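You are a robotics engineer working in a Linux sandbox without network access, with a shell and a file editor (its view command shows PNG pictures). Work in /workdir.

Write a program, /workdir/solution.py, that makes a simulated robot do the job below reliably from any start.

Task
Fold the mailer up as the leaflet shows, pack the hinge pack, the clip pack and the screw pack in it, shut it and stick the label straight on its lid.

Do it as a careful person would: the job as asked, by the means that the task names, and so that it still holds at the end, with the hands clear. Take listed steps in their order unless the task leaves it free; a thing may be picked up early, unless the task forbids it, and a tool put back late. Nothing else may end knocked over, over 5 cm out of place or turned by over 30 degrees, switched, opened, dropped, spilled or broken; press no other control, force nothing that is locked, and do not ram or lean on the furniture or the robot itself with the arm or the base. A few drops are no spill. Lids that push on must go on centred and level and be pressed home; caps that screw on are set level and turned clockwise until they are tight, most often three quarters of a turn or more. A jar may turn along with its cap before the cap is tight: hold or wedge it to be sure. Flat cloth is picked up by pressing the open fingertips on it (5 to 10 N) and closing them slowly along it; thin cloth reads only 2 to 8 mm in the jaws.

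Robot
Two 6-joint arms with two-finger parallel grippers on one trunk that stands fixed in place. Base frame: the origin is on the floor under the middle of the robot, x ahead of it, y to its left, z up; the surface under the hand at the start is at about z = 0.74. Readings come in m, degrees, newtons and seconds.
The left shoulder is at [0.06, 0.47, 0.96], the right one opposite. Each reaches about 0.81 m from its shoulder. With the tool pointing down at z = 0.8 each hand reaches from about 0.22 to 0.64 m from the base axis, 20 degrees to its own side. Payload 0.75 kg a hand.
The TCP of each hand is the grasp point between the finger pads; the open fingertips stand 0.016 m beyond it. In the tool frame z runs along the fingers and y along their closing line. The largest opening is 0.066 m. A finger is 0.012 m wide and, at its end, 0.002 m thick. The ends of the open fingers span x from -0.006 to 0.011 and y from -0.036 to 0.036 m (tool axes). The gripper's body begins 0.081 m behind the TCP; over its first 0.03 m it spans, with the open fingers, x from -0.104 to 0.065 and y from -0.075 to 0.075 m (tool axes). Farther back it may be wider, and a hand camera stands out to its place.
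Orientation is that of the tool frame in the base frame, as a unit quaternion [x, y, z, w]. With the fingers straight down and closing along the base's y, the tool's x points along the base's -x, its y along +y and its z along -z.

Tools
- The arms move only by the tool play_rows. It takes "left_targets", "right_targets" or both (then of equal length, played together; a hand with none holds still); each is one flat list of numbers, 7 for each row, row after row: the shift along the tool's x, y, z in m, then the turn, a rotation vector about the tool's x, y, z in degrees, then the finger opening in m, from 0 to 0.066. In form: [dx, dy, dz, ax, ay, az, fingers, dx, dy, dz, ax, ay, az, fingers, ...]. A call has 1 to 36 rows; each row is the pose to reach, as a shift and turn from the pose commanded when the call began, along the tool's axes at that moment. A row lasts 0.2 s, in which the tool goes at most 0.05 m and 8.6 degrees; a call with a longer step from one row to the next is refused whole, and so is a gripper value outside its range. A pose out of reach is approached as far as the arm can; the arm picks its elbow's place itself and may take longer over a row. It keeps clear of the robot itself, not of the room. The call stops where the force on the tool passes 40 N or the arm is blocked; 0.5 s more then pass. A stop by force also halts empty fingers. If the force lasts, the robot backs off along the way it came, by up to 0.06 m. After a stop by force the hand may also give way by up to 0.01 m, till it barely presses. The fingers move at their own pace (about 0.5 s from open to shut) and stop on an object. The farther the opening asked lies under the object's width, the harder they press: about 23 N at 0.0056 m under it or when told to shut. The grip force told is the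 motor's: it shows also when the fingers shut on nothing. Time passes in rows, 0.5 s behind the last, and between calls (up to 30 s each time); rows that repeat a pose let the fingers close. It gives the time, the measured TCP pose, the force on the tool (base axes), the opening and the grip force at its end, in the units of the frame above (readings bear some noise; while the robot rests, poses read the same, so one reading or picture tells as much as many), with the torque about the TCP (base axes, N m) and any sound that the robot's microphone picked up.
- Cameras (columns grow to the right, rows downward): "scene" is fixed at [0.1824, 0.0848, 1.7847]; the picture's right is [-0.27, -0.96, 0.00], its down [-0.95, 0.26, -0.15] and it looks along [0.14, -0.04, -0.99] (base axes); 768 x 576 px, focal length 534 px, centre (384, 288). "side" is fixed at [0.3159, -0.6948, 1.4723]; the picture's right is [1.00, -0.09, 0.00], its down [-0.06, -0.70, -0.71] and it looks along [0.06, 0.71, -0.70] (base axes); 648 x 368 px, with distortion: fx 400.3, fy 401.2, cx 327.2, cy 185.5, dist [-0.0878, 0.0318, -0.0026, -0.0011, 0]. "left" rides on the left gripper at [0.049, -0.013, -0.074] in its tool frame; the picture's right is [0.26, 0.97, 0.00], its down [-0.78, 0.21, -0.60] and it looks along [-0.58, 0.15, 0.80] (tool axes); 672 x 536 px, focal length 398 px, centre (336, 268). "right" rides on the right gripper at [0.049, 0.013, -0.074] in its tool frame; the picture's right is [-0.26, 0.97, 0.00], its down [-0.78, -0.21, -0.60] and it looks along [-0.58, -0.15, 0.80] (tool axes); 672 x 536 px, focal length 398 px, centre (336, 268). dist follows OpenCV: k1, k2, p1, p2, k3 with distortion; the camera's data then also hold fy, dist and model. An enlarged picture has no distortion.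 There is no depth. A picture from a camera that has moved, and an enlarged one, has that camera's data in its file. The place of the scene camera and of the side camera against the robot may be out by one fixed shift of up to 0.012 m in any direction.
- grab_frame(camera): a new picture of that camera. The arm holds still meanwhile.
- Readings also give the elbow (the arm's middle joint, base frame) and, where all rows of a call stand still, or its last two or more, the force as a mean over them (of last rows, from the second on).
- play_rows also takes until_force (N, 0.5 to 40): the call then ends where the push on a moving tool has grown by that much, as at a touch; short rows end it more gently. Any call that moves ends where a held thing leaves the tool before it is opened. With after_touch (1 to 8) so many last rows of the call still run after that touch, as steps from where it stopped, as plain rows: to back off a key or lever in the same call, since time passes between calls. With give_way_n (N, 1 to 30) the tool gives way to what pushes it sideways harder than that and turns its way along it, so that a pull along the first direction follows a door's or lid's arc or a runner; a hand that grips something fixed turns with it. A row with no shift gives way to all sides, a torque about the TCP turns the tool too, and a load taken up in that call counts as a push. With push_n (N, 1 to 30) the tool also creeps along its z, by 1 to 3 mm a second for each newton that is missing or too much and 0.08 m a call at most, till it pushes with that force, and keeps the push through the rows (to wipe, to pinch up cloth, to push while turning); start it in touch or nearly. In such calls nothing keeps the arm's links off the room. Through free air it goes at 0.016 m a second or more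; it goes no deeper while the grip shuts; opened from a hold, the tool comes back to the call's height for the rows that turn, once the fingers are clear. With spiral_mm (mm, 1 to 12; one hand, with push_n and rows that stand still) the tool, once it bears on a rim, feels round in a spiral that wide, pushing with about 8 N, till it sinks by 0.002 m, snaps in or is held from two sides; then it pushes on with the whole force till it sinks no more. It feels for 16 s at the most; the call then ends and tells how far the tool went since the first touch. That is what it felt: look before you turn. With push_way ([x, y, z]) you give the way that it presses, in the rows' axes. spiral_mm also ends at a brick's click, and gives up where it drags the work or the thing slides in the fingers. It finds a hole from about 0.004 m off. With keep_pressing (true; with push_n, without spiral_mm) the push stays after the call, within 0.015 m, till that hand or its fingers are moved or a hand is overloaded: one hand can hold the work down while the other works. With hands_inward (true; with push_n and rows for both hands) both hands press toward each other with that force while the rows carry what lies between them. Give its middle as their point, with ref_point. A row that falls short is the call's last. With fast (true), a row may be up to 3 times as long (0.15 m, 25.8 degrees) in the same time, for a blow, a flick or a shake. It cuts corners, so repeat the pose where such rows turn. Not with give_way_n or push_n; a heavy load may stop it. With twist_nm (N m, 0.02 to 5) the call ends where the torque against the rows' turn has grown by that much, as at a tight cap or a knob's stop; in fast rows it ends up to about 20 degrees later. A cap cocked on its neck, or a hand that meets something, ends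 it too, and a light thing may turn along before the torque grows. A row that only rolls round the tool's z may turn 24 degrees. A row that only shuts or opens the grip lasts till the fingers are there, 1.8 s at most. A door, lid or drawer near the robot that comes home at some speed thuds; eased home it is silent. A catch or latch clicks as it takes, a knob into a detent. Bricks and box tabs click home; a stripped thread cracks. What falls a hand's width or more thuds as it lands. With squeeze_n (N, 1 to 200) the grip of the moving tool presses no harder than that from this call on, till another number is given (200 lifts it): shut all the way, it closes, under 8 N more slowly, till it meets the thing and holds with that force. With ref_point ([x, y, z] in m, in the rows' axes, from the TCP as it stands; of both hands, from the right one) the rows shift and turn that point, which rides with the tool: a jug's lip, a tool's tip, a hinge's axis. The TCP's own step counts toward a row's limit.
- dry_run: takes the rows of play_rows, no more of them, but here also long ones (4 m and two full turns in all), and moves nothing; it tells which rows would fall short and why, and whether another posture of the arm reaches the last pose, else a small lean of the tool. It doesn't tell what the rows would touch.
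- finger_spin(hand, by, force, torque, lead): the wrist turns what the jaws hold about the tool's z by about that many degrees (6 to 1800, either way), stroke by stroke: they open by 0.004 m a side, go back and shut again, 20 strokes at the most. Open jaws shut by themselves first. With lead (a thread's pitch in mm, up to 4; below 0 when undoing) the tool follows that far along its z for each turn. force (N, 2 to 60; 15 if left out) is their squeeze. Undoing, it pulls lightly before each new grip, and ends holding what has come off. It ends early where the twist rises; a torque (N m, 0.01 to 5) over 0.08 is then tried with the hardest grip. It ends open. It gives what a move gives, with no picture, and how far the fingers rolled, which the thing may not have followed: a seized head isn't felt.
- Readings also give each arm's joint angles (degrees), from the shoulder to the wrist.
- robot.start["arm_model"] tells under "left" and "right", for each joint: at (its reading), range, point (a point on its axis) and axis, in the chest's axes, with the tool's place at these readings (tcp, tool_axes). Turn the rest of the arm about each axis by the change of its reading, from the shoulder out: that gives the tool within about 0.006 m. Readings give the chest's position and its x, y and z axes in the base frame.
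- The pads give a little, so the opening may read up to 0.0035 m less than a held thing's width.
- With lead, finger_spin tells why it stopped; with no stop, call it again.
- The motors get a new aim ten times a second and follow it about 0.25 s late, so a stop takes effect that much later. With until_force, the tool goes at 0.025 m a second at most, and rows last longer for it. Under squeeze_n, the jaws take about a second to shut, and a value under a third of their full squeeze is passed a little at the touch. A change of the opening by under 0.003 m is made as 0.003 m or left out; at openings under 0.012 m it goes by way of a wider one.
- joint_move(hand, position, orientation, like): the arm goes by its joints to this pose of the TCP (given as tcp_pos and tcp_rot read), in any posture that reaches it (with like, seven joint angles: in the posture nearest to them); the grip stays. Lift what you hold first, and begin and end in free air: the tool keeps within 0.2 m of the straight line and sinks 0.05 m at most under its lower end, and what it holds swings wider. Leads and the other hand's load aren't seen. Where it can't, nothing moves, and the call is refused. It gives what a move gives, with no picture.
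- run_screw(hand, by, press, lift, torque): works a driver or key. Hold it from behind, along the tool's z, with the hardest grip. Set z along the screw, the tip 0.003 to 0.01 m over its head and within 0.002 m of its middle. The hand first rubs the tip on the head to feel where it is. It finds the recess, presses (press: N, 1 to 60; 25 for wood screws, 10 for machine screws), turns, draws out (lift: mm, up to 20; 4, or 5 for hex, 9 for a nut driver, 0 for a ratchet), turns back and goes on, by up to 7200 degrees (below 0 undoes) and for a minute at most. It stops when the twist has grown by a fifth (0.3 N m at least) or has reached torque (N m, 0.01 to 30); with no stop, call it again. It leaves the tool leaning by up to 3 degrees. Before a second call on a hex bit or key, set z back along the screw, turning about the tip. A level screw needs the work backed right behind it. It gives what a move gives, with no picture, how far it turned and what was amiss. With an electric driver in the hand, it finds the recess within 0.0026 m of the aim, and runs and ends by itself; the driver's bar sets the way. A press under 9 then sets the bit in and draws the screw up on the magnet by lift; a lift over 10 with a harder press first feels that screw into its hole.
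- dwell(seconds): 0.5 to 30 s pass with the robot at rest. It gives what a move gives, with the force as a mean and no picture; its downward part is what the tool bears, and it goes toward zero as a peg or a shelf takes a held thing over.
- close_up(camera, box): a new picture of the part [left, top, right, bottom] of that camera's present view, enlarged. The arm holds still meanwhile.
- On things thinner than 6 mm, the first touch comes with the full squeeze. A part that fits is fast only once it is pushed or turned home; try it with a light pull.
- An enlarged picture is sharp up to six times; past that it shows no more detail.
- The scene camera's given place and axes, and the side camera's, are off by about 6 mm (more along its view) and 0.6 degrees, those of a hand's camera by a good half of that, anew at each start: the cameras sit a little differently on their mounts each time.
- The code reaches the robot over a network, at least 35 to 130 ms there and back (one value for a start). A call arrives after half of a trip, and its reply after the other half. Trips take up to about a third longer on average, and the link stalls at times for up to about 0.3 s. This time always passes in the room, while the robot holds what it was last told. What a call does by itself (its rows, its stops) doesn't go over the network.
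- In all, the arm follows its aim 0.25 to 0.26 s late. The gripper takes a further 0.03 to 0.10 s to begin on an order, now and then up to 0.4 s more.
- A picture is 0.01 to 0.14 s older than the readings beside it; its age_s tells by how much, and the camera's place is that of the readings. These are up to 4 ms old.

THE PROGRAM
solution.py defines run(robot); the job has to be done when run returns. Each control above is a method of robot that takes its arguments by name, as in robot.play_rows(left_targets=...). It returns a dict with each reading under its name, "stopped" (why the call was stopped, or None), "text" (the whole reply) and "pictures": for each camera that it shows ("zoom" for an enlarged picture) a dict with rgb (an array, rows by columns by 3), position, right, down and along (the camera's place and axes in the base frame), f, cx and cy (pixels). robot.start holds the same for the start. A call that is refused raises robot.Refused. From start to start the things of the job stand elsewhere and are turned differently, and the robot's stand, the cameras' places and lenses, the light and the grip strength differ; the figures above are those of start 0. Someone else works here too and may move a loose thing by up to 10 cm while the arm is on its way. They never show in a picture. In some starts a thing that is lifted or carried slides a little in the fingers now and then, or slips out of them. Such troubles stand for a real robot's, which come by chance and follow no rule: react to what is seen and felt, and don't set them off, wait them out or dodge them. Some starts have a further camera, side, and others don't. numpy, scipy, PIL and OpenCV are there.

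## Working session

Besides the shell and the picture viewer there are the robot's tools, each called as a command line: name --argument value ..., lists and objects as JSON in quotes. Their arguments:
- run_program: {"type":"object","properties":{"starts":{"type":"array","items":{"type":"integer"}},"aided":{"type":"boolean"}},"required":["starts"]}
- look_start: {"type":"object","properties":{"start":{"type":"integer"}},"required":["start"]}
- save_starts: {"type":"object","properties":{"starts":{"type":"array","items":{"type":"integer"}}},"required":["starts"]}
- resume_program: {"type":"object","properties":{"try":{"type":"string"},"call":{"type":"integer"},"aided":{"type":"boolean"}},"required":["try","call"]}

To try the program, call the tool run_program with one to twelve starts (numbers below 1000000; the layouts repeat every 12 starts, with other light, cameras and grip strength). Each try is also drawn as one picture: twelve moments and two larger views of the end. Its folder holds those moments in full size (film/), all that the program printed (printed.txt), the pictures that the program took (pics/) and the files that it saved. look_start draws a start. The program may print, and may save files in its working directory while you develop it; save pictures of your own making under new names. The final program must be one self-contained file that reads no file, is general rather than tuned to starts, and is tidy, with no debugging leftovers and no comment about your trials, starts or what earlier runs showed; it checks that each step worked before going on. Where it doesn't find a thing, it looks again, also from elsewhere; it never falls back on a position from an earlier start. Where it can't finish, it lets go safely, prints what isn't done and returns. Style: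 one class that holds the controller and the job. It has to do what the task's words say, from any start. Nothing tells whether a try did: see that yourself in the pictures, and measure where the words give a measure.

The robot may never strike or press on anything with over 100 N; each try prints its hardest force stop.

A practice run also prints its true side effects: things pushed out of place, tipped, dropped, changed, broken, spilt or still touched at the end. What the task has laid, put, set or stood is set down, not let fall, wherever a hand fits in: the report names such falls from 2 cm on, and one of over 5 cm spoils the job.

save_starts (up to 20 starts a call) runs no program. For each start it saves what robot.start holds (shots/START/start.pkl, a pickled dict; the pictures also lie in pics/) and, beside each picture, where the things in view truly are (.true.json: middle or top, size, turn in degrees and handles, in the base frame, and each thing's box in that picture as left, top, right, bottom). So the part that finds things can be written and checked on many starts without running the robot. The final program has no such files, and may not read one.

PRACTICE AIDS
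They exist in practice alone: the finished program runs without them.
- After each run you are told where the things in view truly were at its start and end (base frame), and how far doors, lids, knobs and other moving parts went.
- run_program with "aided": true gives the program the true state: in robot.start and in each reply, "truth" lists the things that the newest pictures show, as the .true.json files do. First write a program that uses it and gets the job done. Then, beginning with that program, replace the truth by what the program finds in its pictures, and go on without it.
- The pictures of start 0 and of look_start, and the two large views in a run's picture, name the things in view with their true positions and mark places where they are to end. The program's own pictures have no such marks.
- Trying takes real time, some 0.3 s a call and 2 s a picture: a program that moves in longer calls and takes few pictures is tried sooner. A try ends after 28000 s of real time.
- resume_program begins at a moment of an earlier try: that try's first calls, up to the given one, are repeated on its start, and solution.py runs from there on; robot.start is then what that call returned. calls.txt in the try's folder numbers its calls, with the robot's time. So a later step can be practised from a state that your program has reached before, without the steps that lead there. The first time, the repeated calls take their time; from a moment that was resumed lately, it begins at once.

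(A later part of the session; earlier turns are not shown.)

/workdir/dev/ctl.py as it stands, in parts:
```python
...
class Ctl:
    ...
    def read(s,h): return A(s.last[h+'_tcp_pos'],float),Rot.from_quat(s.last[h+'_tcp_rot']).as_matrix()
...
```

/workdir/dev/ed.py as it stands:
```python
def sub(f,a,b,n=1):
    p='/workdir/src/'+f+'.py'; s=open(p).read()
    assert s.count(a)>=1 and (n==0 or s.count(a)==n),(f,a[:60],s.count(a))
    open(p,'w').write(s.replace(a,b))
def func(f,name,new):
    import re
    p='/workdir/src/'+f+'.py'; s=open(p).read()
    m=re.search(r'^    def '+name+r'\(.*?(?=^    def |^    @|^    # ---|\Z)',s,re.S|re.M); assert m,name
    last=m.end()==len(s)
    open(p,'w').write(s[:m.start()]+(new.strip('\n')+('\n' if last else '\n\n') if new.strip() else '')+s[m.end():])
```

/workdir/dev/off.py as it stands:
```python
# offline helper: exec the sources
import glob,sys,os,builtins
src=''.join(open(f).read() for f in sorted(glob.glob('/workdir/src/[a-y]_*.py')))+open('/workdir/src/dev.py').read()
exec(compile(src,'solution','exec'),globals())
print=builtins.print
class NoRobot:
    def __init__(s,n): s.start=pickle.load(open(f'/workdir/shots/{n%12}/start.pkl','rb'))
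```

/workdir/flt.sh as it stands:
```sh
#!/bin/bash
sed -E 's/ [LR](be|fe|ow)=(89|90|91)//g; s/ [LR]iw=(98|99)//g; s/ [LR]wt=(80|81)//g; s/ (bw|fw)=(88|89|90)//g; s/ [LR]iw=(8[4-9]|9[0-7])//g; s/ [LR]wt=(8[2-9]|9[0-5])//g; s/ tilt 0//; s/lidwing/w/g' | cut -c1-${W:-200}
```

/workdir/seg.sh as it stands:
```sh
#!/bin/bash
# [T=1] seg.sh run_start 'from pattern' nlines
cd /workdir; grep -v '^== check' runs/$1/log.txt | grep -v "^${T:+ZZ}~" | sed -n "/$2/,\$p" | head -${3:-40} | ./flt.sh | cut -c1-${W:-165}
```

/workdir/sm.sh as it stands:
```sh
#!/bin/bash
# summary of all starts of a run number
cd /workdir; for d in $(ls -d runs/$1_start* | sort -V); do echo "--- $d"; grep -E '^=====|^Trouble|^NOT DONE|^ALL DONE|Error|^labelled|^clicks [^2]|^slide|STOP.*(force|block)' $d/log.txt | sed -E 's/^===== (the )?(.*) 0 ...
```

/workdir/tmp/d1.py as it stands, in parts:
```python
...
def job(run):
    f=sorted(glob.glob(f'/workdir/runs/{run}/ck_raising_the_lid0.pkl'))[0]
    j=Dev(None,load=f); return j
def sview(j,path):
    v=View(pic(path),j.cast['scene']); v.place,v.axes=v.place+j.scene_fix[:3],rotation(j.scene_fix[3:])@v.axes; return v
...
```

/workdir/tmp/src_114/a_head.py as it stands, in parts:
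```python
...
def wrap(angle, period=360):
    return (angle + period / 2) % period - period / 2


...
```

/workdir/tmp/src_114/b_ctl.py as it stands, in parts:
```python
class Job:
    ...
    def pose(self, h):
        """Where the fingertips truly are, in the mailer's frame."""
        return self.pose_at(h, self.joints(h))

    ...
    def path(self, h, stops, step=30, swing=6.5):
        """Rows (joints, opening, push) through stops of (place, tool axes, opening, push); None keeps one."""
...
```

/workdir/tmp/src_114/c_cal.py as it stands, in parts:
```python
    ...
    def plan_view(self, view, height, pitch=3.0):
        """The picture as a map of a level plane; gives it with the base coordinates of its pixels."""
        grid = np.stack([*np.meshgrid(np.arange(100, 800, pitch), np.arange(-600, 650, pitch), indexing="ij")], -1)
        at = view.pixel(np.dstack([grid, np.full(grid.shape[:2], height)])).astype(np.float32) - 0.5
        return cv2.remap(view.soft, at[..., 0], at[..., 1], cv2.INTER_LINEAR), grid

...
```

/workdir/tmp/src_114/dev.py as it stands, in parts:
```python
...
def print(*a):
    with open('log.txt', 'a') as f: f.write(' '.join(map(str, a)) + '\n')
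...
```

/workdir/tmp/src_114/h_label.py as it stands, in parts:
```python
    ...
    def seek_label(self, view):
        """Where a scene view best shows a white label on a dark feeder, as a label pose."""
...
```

```bash
cd /workdir; ./sm.sh 114 | sed -E 's/hinge pack; clip pack; screw pack;/packs;/; s/tuck flap; left wing; right wing; shutting the lid; label;/shut;/; s/\(array//; s/np.float64//; s/([0-9]\.[0-9])[0-9]+/\1/g'
```

```text
--- runs/114_start71
slide hinge pack [408.7 230.7 756.7] [420.   290.   756.7] walls; left end; right end; packs; shut; labelled ([21.0,  0.5, 56.4]), (-0.4)) 1.0 pressing the label down; ALL DONE 
--- runs/114_start72
walls; left end; right end; packs; shut; labelled ([23.2, -1.1, 56.7]), (0.5)) 1.0 pressing the label down; ALL DONE 
--- runs/114_start73
walls; left end; right end; packs; shut; labelled ([22.9 ,  4.1, 56.5]), (-0.2)) 1.0 pressing the label down; ALL DONE 
--- runs/114_start74
raising the lid; front wall; Trouble with the front wall: something is in the left hand's way **front wall 1@217; **front wall 2@252; back wall; left ears; left side wall; STOP 374 stopped in row 3 (left hand): the force on the tool passed its limit at 40 N (the readings are from after the stop); the commanded pose is no Trouble with the left side wall: stopped in row 3 (left hand): the force on the tool passed its limit at 40 N (the readings are from after the stop);  **left side wall 1@380; STOP 406 stopped in row 3 (left hand): the force on the tool passed its limit at 42 N (the readings are from after the stop); the commanded pose is no Trouble with the left side wall: stopped in row 3 (left hand): the force on the tool passed its limit at 42 N (the readings are from after the stop);  **left side wall 2@412; Trouble with the left side wall: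 something is in the left hand's way **left side wall 3@438; left inner wall; right end; packs; shut; labelled ([20.2,  1.2, 56.7]), (-0.0)) 1.0 pressing the label down; ALL DONE 
--- runs/114_start75
walls; left end; right end; packs; shut; labelled ([22.  ,  0.7, 56.6 ]), (-0.4)) 1.0 pressing the label down; ALL DONE 
--- runs/114_start76
slide clip pack [465.4 250.2 756.7] [440.   290.   756.7] walls; **back wall 1@322; left end; right end; packs; shut; Trouble with the label: the right hand cannot reach [ 542. -429.  859.] labelled None 0.1 **label 1@744; Trouble with the label: the right hand cannot reach [ 542. -429.  859.] labelled None 0.1 **label 2@753; Trouble with the label: the right hand cannot reach [ 542. -429.  859.] labelled None 0.1 **label 3@762; Trouble with the label: the right hand cannot reach [ 542. -429.  859.] labelled None 0.1 NOT DONE the label 4 tries did not do it 
--- runs/114_start77
slide clip pack [487.0 265.2 756.3] [420.   290.   756.3] walls; left end; right end; packs; shut; labelled ([20.7, -1.0, 56.2]), (-0.3)) 1.0 pressing the label down; ALL DONE 
--- runs/114_start78
walls; left end; right end; packs; shut; labelled ([21.4,  1.5, 56.2]), (-0.6)) 1.0 pressing the label down; ALL DONE 
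--- runs/114_start79
walls; left end; right end; hinge pack; **hinge pack 1@454; slide hinge pack [363.6  -3.8 759.5] [383.9  -4.7 759.5] **hinge pack 2@465; slide hinge pack [377.6  -5.6 759.5] [396.7  -5.0 759.5] **hinge pack 3@481; slide hinge pack [368.1  -4.1 759.5] [378.9  -5.2 759.5] clip pack; screw pack; shut; labelled ([18.7,  1.2, 56.4]), (0.2)) 1.0 pressing the label down; ALL DONE 
--- runs/114_start80
slide screw pack [562.1  205.8 756.4] [320.   290.   756.4] walls; left end; right end; packs; shut; labelled ([18.9,  2.0, 56.7 ]), (-0.7)) 1.0 pressing the label down; ALL DONE 
--- runs/114_start81
slide hinge pack [568.9 254.2 756.5] [500.   290.   756.5] walls; left end; right end; packs; shut; labelled ([22.6, -1.4, 56.7]), (-0.1)) 1.0 pressing the label down; ALL DONE 
--- runs/114_start82
slide hinge pack [444.5 249.8 756.6 ] [440.  290.  756.6] walls; left end; right end; packs; shut; labelled ([20.7,  0.8, 56.1]), (-0.1)) 1.0 pressing the label down; ALL DONE 
```

```bash
cd /workdir; ./seg.sh 114_start76 '===== the label 0' 30; wc -l src/*.py
```

```text
===== the label 0 735 1348.0
label [ 491.4  -404.84  814.95   90.68   -0.06    0.17] 0.9347826086956522 28
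Trouble with the label: the right hand cannot reach [ 542. -429.  859.]
     fit 0.993 [392.1  38.4] -85.4 front=90 back=91
labelled None 0.13043478260869565
===== the label 1 744 1358.7
label [ 491.4  -404.84  814.98   90.67   -0.09    0.17] 0.9565217391304348 28
Trouble with the label: the right hand cannot reach [ 542. -429.  859.]
     fit 0.992 [392.1  38.4] -85.4 front=90 back=91
labelled None 0.13043478260869565
===== the label 2 753 1369.8
label [ 491.4  -404.84  814.97   90.67   -0.09    0.17] 0.9565217391304348 28
Trouble with the label: the right hand cannot reach [ 542. -429.  859.]
     fit 0.992 [392.1  38.4] -85.4 front=90 back=91
labelled None 0.13043478260869565
===== the label 3 762 1380.8
label [ 491.4  -404.84  814.97   90.67   -0.09    0.14] 0.9782608695652174 28
Trouble with the label: the right hand cannot reach [ 542. -429.  859.]
     fit 0.993 [392.1  38.4] -85.4 front=90 back=91
labelled None 0.14130434782608695
NOT DONE the label 4 tries did not do it
   352 src/a_head.py
   272 src/b_ctl.py
   220 src/c_cal.py
   171 src/c_see.py
   135 src/d_place.py
   139 src/dev.py
   237 src/e_fold.py
   179 src/f_pack.py
   111 src/g_shut.py
   137 src/h_label.py
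    67 src/i_job.py
    16 src/z_run.py
  2036 total
```

```bash
cd /workdir; cat src/h_label.py; cat tmp/d1.py; cat tmp/d2.py
```

```text
    # ------------------------------------------------------------------ the label
    def seek_label(self, view):
        """Where a scene view best shows a white label on a dark feeder, as a label pose."""
        colours, grid = self.plan_view(view, self.table + FEEDER_HEIGHT, 2.5)
        white = np.log(cv2.morphologyEx(colours.min(2), cv2.MORPH_CLOSE, np.ones((5, 5), np.uint8)) + 15)
        shown = colours.any(2)
        white = cv2.copyMakeBorder(np.where(shown, white, np.median(white[shown])), *[45] * 4, cv2.BORDER_REPLICATE)
        near = np.uint8((abs(grid - [470, -380]) < [190, 200]).all(-1))     # within the right hand's reach
        offsets, best = np.moveaxis(np.mgrid[-45:46, -45:46], 0, -1) * 2.5, (-np.inf,)
        for yaw in range(0, 360, 5):
            x, y = np.moveaxis(offsets @ turn("z", yaw)[:2, :2], -1, 0)
            label = (abs(x) < 28) & (abs(y) < 41)
            parts = (x > 33) & (x < 55) & (abs(y - 25) < 38), (x < -33) & (x > -55) & (abs(y - 25) < 38), (abs(x) < 50) & (abs(y - 68) < 22)
            light, *dark = (cv2.matchTemplate(white, np.float32(part / part.sum()), cv2.TM_CCORR) for part in (label, *parts))
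            _, score, _, (j, i) = cv2.minMaxLoc(light - np.max(dark, 0), near)
            best = max(best, (score, *grid[i, j], yaw))
        self.cost = best[0]
        return A([*best[1:3], self.table + FEEDER_HEIGHT, wrap(best[3]), 0, 0])

    @staticmethod
    def label_axes(pose):
        return turn("z", pose[3]) @ turn("x", -pose[4]) @ turn("y", pose[5])

    def fit_label(self, view, guess, spread, start=-50):
        """Fits the label's pose (base place, yaw, dip, roll) to its outline from `start` along it on; None if it isn't there."""
        scale = view.f / norm(guess[:3] - view.place)
        white = np.log(cv2.morphologyEx(view.soft[..., 2], cv2.MORPH_CLOSE, np.ones((2 * int(1.5 * scale) + 3,) * 2, np.uint8)) + 15)
        rim, out = LABEL_RIM[LABEL_RIM[:, 1] > start], LABEL_OUT[LABEL_RIM[:, 1] > start]

        def misfit(pose):
            error = ((view.pixel(pose[:3] + rim @ self.label_axes(pose).T) - at) * normal).sum(1)[fall > 0.1]
            return np.r_[np.arcsinh(error / (reach / 6)), (pose - guess) / spread]

        pose = guess
        for reach in np.maximum(3, scale * A([14, 10, 5, 2, 1])):
            axes = self.label_axes(pose)
            at, normal, fall = view.edges(white, pose[:3] + rim @ axes.T, np.cross(UP, out) @ axes.T, out @ axes.T, reach)
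            pose = least_squares(misfit, pose, max_nfev=20).x
        self.cost = (abs(misfit(pose)[:-6]) < 1.7).sum() / len(rim)
        return pose if (abs(misfit(pose)[:-6]) < 1.7).sum() > 0.55 * len(rim) else None

    def label_on_feeder(self, view):
        pose = self.seek_label(view)
        return self.fit_label(view if view.hand else self.scene_view(pose[:3], 260), pose, A([8, 8, 0.5, 8, 0.5, 0.5]))

    def find_label(self):
        """The label's pose on its feeder, by the scene camera or else by the right hand's from several places."""
        for view in self.looks("right", (400, -570), (300, -360)):
            pose = self.label_on_feeder(view)
            if pose is not None:
                return pose
        raise Trouble("the label is not on its feeder")

    def take_label(self, h):
        """Grips the label by the end that stands out over its feeder and peels it off.

        The jaws come on from the inner side, and more steeply where the wrist would else meet the arm's own foot."""
        def grasp(x, y, z, opening=None):
            axes = turn("z", pose[3] - self.yaw)
            return self.local(pose[:3]) + axes @ [x, y, z], axes @ pointing(90, pitch, 90), opening

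        pose = self.find_label()
        for pitch in range(28, 53, 4):
            wrists = [self.world(place - 216 * tool[:, 2]) for place, tool, _ in (grasp(-25, -50, 0), grasp(0, -29, 0))]
            if norm(A(wrists)[:, :2] - [60, -470]).min() > 128:
                break
        print('label', pose, self.cost, pitch)
        self.rebend(h, -1)
        self.fly(**{h: grasp(-25, -50, 44, 66)})
        self.settle(h, within=2)
        pose = self.fit_label(self.hand_view(h), pose, A([8, 8, 8, 3, 3, 3]))
        if pose is None:
            raise Trouble("the hand's camera does not show the label")
        print('label', pose, self.cost)
        self.go(h, grasp(-54, -32, 36, 30), grasp(-54, -30, 2), step=14)
        self.settle(h, within=1.5)
        self.go(h, grasp(0, -29, 2), step=9)
        self.settle(h, within=1.2)
        self.go(h, (None, None, 0), (None,), (None,), squeeze_n=15)
        self.go(h, *[grasp(0, y, z) for y, z in ((-26, 12), (-20, 30), (-13, 60), (-13, 95))], step=6)

    def aim_label(self, h):
        """Holds the label over its place on the lid, steering by the scene camera."""
        place, yaw, bias = LABEL_PLACE + [0, -16, 50], 0, np.zeros(3)
        self.fly(**{h: (place + 30 * UP, pointing(90, 28, 90))})
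        for _ in range(5):
            self.go(h, (place, pointing(90 + yaw, 28, 90)), step=12)
            self.settle(h)
            self.fit(self.scene_view(self.world([0, 0, 30]), 420))
            tip, tool = self.pose(h)
            guess = np.r_[self.world(tip + 23 * tool[:, 2] - 2.5 * UP) + bias, self.yaw + yaw, 35, 0]
            pose = self.fit_label(self.scene_view(guess[:3], 240), guess, A([8, 8, 1, 5, 1, 1]), -12)
            if pose is None:
                if self.label_on_feeder(self.scene_view()) is not None:
                    raise Trouble("the label has stayed on its feeder")
                continue
            far = self.local(pose[:3] + 42.5 * self.label_axes(pose)[:, 1])
            miss, askew = (LABEL_PLACE + [0, 41, 0] - far) * [1, 1, 0], wrap(self.yaw - pose[3])
            print('aim', pose, self.cost, miss, askew); self.ang()
            if norm(miss) < 2 and abs(askew) < 0.8:
                return
            bias += pose[:3] - guess[:3]
            place, yaw = (far + miss + turn("z", askew) @ (tip - far)) * [1, 1, 0] + place * UP, yaw + askew

    def lay_label(self, h):
        """Lays the label down from its far edge on; the other hand holds it there while the finger is drawn out."""
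        over = self.aim(h)[0] * [1, 1, 0] + LABEL_PLACE * UP
        self.go(h, *[(over + [0, y, z],) for y, z in ((0, 37), (-4, 30), (-8.5, 21), (-11, 12), (-12, 6))], step=3)
        self.press(8, **{OTHER[h]: (LABEL_PLACE + [0, 18, 3], pointing(90 + 90 * SIDE[OTHER[h]], 62))})
        self.go(h, (None, None, 7), (None,), (over + [0, -22, 8],), step=3)
        self.go(h, (over + [0, -34, 12],), step=5)
        self.go(h, (over + [25, -34, 30],), (over + [60, -22, 80],), step=15)
        self.release(OTHER[h], up=70)

    def dab_label(self, h):
        """Presses the label down all over; rubbing would shift the mailer."""
        tool = pointing(90, 84)
        self.fly(**{h: (LABEL_PLACE + [0, 34, 30], tool, 0)})
        for opening, places in ((0, (34, 11, -11, -34)), (44, (-35, -12, 12, 35))):
            for y in places:
                above = LABEL_PLACE + [0, y, 12]
                self.go(h, (above, tool, opening), (None,), step=12)
                self.settle(h, within=2.5)
                self.go(h, (above - 12 * UP,), (None, None, None, -11 * UP), *[(None,)] * 5, (None, None, None, 0 * UP), (above,), step=6)
        self.go(h, (above + 50 * UP,))

    def labelled(self):
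        """Whether the label lies straight on the lid, clear of its edges."""
        guess = np.r_[self.world(LABEL_PLACE), self.yaw, 0, 0]
        pose = self.fit_label(self.scene_view(guess[:3], 240), guess, A([8, 8, 0.5, 5, 1, 1]))
        print('labelled', None if pose is None else (self.local(pose[:3]), wrap(pose[3] - self.yaw)), self.cost)
        return pose is not None and abs(wrap(pose[3] - self.yaw)) < 4 and abs(self.local(pose[:3])[1] - LABEL_PLACE[1]) < 9

    def stick_label(self):
        self.take_label("right")
        self.aim_label("right")
        self.lay_label("right")
exec(open('/workdir/dev/off.py').read())
import json,re
def pic(path):
    m=json.load(open(path[:-4]+'.json')); m['rgb']=cv2.imread(path)[:,:,::-1].copy(); return m
def job(run):
    f=sorted(glob.glob(f'/workdir/runs/{run}/ck_raising_the_lid0.pkl'))[0]
    j=Dev(None,load=f); return j
def sview(j,path):
    v=View(pic(path),j.cast['scene']); v.place,v.axes=v.place+j.scene_fix[:3],rotation(j.scene_fix[3:])@v.axes; return v
if __name__=='__main__':
    j=job('108_start56')
    v=sview(j,'/workdir/runs/108_start56/pics/163_scene.png')
    print(j.seek_label(v),j.cost)
    c,g=j.plan_view(v,j.table+75,2.5); cv2.imwrite('/workdir/tmp/a.png',cv2.resize(c[::-1,::-1,::-1],None,fx=2,fy=2))
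exec(open('/workdir/tmp/d1.py').read().split("if __name__")[0])
for d in sorted(glob.glob('/workdir/runs/099_start*')+glob.glob('/workdir/runs/103_start*')+glob.glob('/workdir/runs/108_start*'),key=lambda d:(int(d.split('start')[1])%12,d)):
    run=d.split('/')[-1]
    try: j=job(run)
    except Exception: continue
    P=sorted(glob.glob(d+'/pics/*_scene.png'))
    P=[p for p in P if int(p.split('/')[-1][:3])>130][:1]
    for p in P:
        try: v=sview(j,p)
        except Exception as e: print(run,e); continue
        r=j.seek_label(v); c=j.cost
        f=j.fit_label(v,r,A([8, 8, 0.5, 8, 0.5, 0.5]))
        print(run,r[[0,1,3]],round(c,2),None if f is None else f[[0,1,3]].round(),round(j.cost,2))
```

```bash
cd /workdir; for s in 71 72 73 74 75 76 77 78 79 80 81 82; do echo -n "$s: "; grep -m1 '^label' runs/114_start$s/log.txt; done; ls runs/114_start76/pics | tail -20; cat src/c_cal.py | sed -n 1,80p
```

```text
71: label [ 454.04 -428.86  814.71  -66.28   -0.03   -0.43] 0.967391304347826 28
72: label [ 472.38 -346.38  815.08  -78.75   -0.14   -0.27] 1.0 28
73: label [ 434.84 -338.57  815.1  -117.54   -0.33   -0.73] 1.0 28
74: label [ 369.59 -342.7   814.83  -82.48    0.04   -0.14] 0.9782608695652174 28
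75: label [ 510.2  -352.28  814.85  -95.52    0.02   -0.25] 0.9891304347826086 28
76: label [ 491.4  -404.84  814.95   90.68   -0.06    0.17] 0.9347826086956522 28
77: label [ 522.95 -339.6   814.13  -76.32    0.05   -0.41] 1.0 28
78: label [ 458.18 -362.91  814.02  -56.43    0.25    0.45] 0.967391304347826 28
79: label [ 454.95 -404.91  814.16 -115.15   -0.36   -0.24] 1.0 28
80: label [ 397.21 -333.88  814.84  -90.76   -0.07   -0.4 ] 0.9782608695652174 28
81: label [ 536.54 -403.37  815.06 -112.89   -0.43   -0.48] 0.9891304347826086 28
82: label [ 427.6  -351.19  814.46  -98.62    0.51   -0.12] 0.9782608695652174 28
810_zoom.json
810_zoom.png
811_scene.json
811_scene.png
812_zoom.json
812_zoom.png
818_zoom.json
818_zoom.png
819_zoom.json
819_zoom.png
820_scene.json
820_scene.png
821_zoom.json
821_zoom.png
827_zoom.json
827_zoom.png
828_zoom.json
828_zoom.png
829_zoom.json
829_zoom.png
    # ------------------------------------------------------------------ cameras and calibration
    def scene_view(self, middle=None, width=None):
        """A picture of the scene camera; with a middle (base frame), enlarged to that width there."""
        if middle is None:
            view = View(self.call("grab_frame", camera="scene")["pictures"]["scene"], self.cast["scene"])
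        else:
            size = A(self.scene.rgb.shape[1::-1])
            half = size / 2 * min(1, width * self.scene.f / norm(middle - self.scene.place) / size[0])
            at = np.clip(self.scene.pixel(middle), half, size - half)
            box = [int(v) for v in (*(at - half), *(at + half))]
            view = View(self.call("close_up", camera="scene", box=box)["pictures"]["zoom"], self.cast["scene"])
        view.told = view.place, view.axes
        view.place, view.axes = view.place + self.scene_fix[:3], rotation(self.scene_fix[3:]) @ view.axes
        return view

    def hand_view(self, h):
        view = View(self.call("grab_frame", camera=h)["pictures"][h], self.cast[h])
        place, tool = self.reading(h)
        view.hand, view.joints = h, self.joints(h)
        view.seat = (view.place - place) @ tool, tool.T @ view.axes
        return self.seat(view)

    def seat(self, view, own=False):
        """Puts a hand camera where it truly is, in the base frame or in that of its own fingertips."""
        place, tool = (np.zeros(3), np.eye(3)) if own else self.true_pose(view.hand, view.joints)
        mount = self.mount[view.hand]
        view.place, view.axes = place + tool @ (view.seat[0] + mount[:3]), tool @ rotation(mount[3:]) @ view.seat[1]
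        return view

    def looks(self, h, *vantages):
        """Views in which to seek a thing: the scene camera's, then also a hand's, with that hand over each vantage."""
        yield self.scene_view()
        for vantage in vantages:
            self.fly(**{h: (self.local([*vantage, self.table + 220]), pointing(-self.yaw, 85), 66)})
            yield self.scene_view()
            yield self.hand_view(h)

    def plan_view(self, view, height, pitch=3.0):
        """The picture as a map of a level plane; gives it with the base coordinates of its pixels."""
        grid = np.stack([*np.meshgrid(np.arange(100, 800, pitch), np.arange(-600, 650, pitch), indexing="ij")], -1)
        at = view.pixel(np.dstack([grid, np.full(grid.shape[:2], height)])).astype(np.float32) - 0.5
        return cv2.remap(view.soft, at[..., 0], at[..., 1], cv2.INTER_LINEAR), grid

    def colour_cast(self, view):
        """The tint that light and camera give to the grey table, which is the least warm thing about the work place."""
        colours, grid = self.plan_view(view, self.table, 6.0)
        colours = colours[(abs(grid - [430, 0]) < [170, 520]).all(-1) & (colours.min(2) > 30)]
        tints = colours / colours.mean(1, keepdims=True)
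        coolest = tints[np.argsort(tints[:, 0] - tints[:, 2])[:len(tints) // 2]]
        return np.median(coolest, 0) if len(coolest) else 1

    @staticmethod
    def cardness(rgb):
        """From 0 to 1: how much a colour looks like brown card."""
        r, g, b = np.moveaxis(rgb, -1, 0)
        warmth, hue = (r - b) / (r + b + 10), (g - b) / (np.maximum(r - b, 0) + 3)
        return np.clip((warmth - 0.08) / 0.08, 0, 1) * (warmth < 0.62) * (hue > 0.25) * (hue < 1.0)

    def seek_blank(self, view):
        """Seeks the flat blank anywhere on the table; gives its frame as (x, y, yaw), or None."""
        colours, grid = self.plan_view(view, self.table + 3, 4.0)
        card = cv2.copyMakeBorder(self.cardness(colours).astype(np.float32) - 0.5, *[72] * 4, cv2.BORDER_CONSTANT, value=-0.5)
        best = (-1,)
        for yaw in range(0, 360, 3):
            shape = np.zeros((145, 145), np.uint8)
            corners = (OUTLINE @ turn("z", yaw)[:2, :2].T / 4 + 72)[:, ::-1]
            cv2.fillPoly(shape, [np.round(corners * 16).astype(np.int32)], 1, shift=4)
            pattern = 2.0 * shape - cv2.dilate(shape, np.ones((9, 9), np.uint8))
            _, score, _, (j, i) = cv2.minMaxLoc(cv2.matchTemplate(card, pattern.astype(np.float32), cv2.TM_CCORR))
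            best = max(best, (2 * score / abs(pattern).sum(), *grid[i, j], yaw))
        print('blank', np.round(best, 2))
        return A(best[1:]) if best[0] > 0.55 else None

    def blank_marks(self, view, frame, table, reach, hidden=None):
        """Edge points of the flat blank as a picture shows them: which, at what pixel, normal and weight."""
        axes = turn("z", frame[2])
        points, outward = EDGE @ axes.T + [frame[0], frame[1], table], EDGE_OUT @ axes.T
        brown = view.soft[..., 0] - view.soft[..., 2]
        at, normal, fall = view.edges(brown, points, np.cross([0, 0, 1], outward), outward, reach, hidden)
        good = (fall > 0.25 * np.percentile(brown, 85)) & ((points - view.place) @ view.axes[:, 2] > 20)
```

```bash
cd /workdir; ls runs/114_start76/pics | grep png | tail -22 | tr '\n' ' '; cat > tmp/d3.py <<'E'
exec(open('/workdir/tmp/d1.py').read().split("if __name__")[0])
j=job('114_start76')
ims=[]
P=sorted(glob.glob('/workdir/runs/114_start76/pics/*_scene.png'))
for p in (P[0],P[-1]):
    v=sview(j,p)
    print(p,j.seek_label(v),j.cost)
    c,g=j.plan_view(v,j.table+75,1.0)
    ims.append(c[250:550,50:350][::-1,::-1,::-1])
cv2.imwrite('/workdir/tmp/a.png',cv2.resize(np.hstack(ims),None,fx=2,fy=2))
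E
python3 tmp/d3.py
```

```text
732_zoom.png 754_zoom.png 787_zoom.png 790_left.png 792_zoom.png 793_scene.png 794_zoom.png 800_zoom.png 801_zoom.png 802_scene.png 803_zoom.png 809_zoom.png 810_zoom.png 811_scene.png 812_zoom.png 818_zoom.png 819_zoom.png 820_scene.png 821_zoom.png 827_zoom.png 828_zoom.png 829_zoom.png /workdir/runs/114_start76/pics/000_scene.png [ 490.   -405.    814.78  -90.      0.      0.  ] 0.7811436653137207
/workdir/runs/114_start76/pics/820_scene.png [ 492.5  -405.    814.78   90.      0.      0.  ] 0.8907532691955566[ WARN:0@3.110] global loadsave.cpp:1063 imwrite_ Unsupported depth image for selected encoder is fallbacked to CV_8U.
```

View /workdir/tmp/a.png

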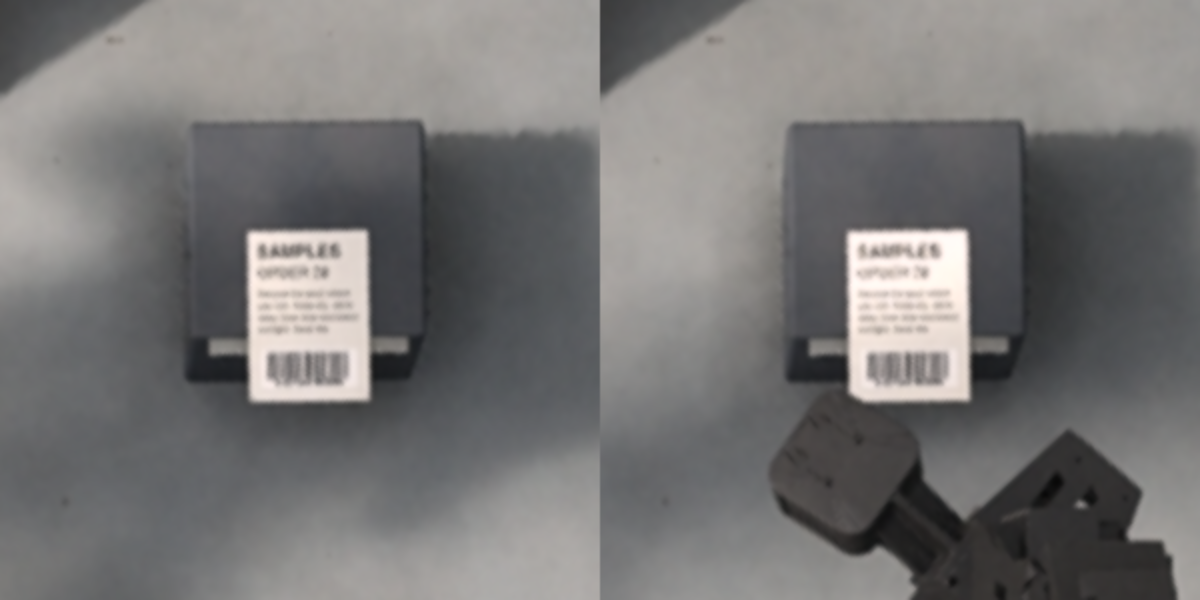

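```bash
cd /workdir; python3 - <<'E'
import sys; sys.path.insert(0,'dev')
from ed import *
sub('h_label','''        for yaw in range(0, 360, 5):
            x, y = np.moveaxis(offsets''','''        for yaw in range(-175, 0, 5):
            x, y = np.moveaxis(offsets''')
sub('h_label','''"""Where a scene view best shows a white label on a dark feeder, as a label pose."""''','''"""Where a view best shows a white label on a dark feeder, its free end towards the robot; as a label pose."""''')
sub('h_label','wrap(best[3]), 0, 0])','best[3], 0, 0])')
E
grep -n '=====\|Trouble' runs/114_start74/log.txt; ./seg.sh 114_start74 '===== the front wall 0' 60
```

```text
31:===== raising the lid 0 148 166.4
78:===== the front wall 0 193 256.9
96:Trouble with the front wall: something is in the left hand's way
100:===== the front wall 1 217 296.2
136:===== the front wall 2 252 358.0
174:===== the back wall 0 287 420.4
208:===== the left ears 0 318 502.5
243:===== the left side wall 0 352 597.6
266:Trouble with the left side wall: stopped in row 3 (left hand): the force on the tool passed its limit at 40 N (the readings are from after the stop); the commanded pose is now the measured one
270:===== the left side wall 1 380 655.3
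299:Trouble with the left side wall: stopped in row 3 (left hand): the force on the tool passed its limit at 42 N (the readings are from after the stop); the commanded pose is now the measured one
303:===== the left side wall 2 412 714.4
327:Trouble with the left side wall: something is in the left hand's way
331:===== the left side wall 3 438 768.4
369:===== the left inner wall 0 474 841.3
410:===== the right ears 0 513 921.8
450:===== the right side wall 0 553 1017.2
494:===== the right inner wall 0 597 1113.9
535:===== the hinge pack 0 640 1187.9
555:===== the clip pack 0 664 1225.9
574:===== the screw pack 0 688 1265.8
591:===== the tuck flap 0 709 1307.8
611:===== the left wing 0 733 1351.8
627:===== the right wing 0 748 1405.6
645:===== shutting the lid 0 765 1461.3
676:===== the label 0 802 1533.5
723:===== pressing the label down 0 858 1610.8
===== the front wall 0 193 256.9
     fit 0.996 [388.  -16.2] -88.8 front=4 back=46
Trouble with the front wall: something is in the left hand's way
     fit 0.996 [390.7 -15.2] -88.8 front=4 back=45
===== the front wall 1 217 296.2
  more -34.7 -1.5
crank 6.5 -1.0 0.2 [-16.2   34.55   1.89]
  more -9.0 -1.5
held t=348.9 l p=[28.4 19.3 32.7] err=[-7.  11.1 -3.4] rot=[0.4 0.4 0.8] op=66.0
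     fit 0.938 [394.7 -14.6] -89.3 front=9 back=46
===== the front wall 2 252 358.0
  more -16.6 -1.5
crank 6.5 -1.1 1.8 [-12.93  21.91  -4.  ]
  more 6.6 2.3
  more 4.6 3.9
  more 3.6 5.0
held t=411.3 l p=[37.   4.8 33.9] err=[ 1.6 -3.3 -2.2] rot=[ 0.3  0.5 -1.1] op=66.0
     fit 0.966 [397.1 -14. ] -89.5 front=92 back=46
===== the back wall 0 287 420.4
  more -2.4 -0.3
  more -2.4 -0.7
  more -2.1 -1.0
held t=462.5 l p=[-81.  -31.7 103.1] err=[-1.  -1.6  1.1] rot=[ 0.6  0.1 -0.5] op=0.0
  more 13.3 2.5
  more 9.3 4.2
  more 5.3 5.0
held t=488.8 l p=[-71.   -8.7  39.8] err=[-1.  -4.7  2.7] rot=[ 3.2  1.7 -3.1] op=0.0
     fit 0.932 [393.1 -13.4] -88.4 front=91 back=89
===== the left ears 0 318 502.5
  more -5.6 -0.6
  more -6.3 -1.3
  more -4.5 -1.5
held t=538.3 l p=[-63.8 -31.8  29. ] err=[ 1.6 -1.1  1. ] rot=[-0.  -0.3 -0.1] op=0.0
held t=563.6 l p=[-66.4  35.5  29.4] err=[-1.   3.7  0.4] rot=[-0.1 -0.   0.3] op=0.0
nudged t=575.1 l p=[-73.8  51.   69.5] err=[-3.8  2.6  0.1] rot=[ 0.2  0.1 -0.2] op=0.0
nudged t=588.9 l p=[-72.9 -60.3  48.2] err=[ 3.1 -8.2  0.5] rot=[-0.1  0.3 -0.7] op=0.0
     fit 0.953 [393.6 -14.3] -88.2 front=92 back=88 frontEL=88 backEL=89
===== the left side wall 0 352 597.6
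crank 4.0 0.2 0.3 [-1.98 -2.12 -0.98]
STOP 374 stopped in row 3 (left hand): the force on the tool passed its limit at 40 N (the readings are from after the stop); the commanded pose is now the measured 
Trouble with the left side wall: stopped in row 3 (left hand): the force on the tool passed its limit at 40 N (the readings are from after the stop); the commanded p
     fit 0.97 [393.3 -15.5] -87.9 front=92 back=88 outerL=1 topL=2 innerL=1
===== the left side wall 1 380 655.3
  more -4.5 -1.0
  more -5.4 -1.5
crank 4.5 0.0 2.1 [ 6.79 -2.06  1.41]
STOP 406 stopped in row 3 (left hand): the force on the tool passed its limit at 42 N (the readings are from after the stop); the commanded pose is now the measured 
Trouble with the left side wall: stopped in row 3 (left hand): the force on the tool passed its limit at 42 N (the readings are from after the stop); the commanded p
     fit 0.974 [392.7 -16.1] -87.4 front=92 back=87 outerL=2 topL=3 innerL=4
===== the left side wall 2 412 714.4
  more -3.6 -0.8
  more -3.8 -1.5
crank 5.0 0.0 4.5 [ 3.69 -4.23  0.15]
Trouble with the left side wall: something is in the left hand's way
     fit 0.97 [392.6 -16.5] -86.5 front=92 back=87 outerL=2 topL=2 innerL=8
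===== the left side wall 3 438 768.4
  more -3.6 -0.8
  more -3.8 -1.5
crank 5.0 0.2 3.2 [ 6.42 -7.55 -1.06]
  more -2.0 -0.9
```

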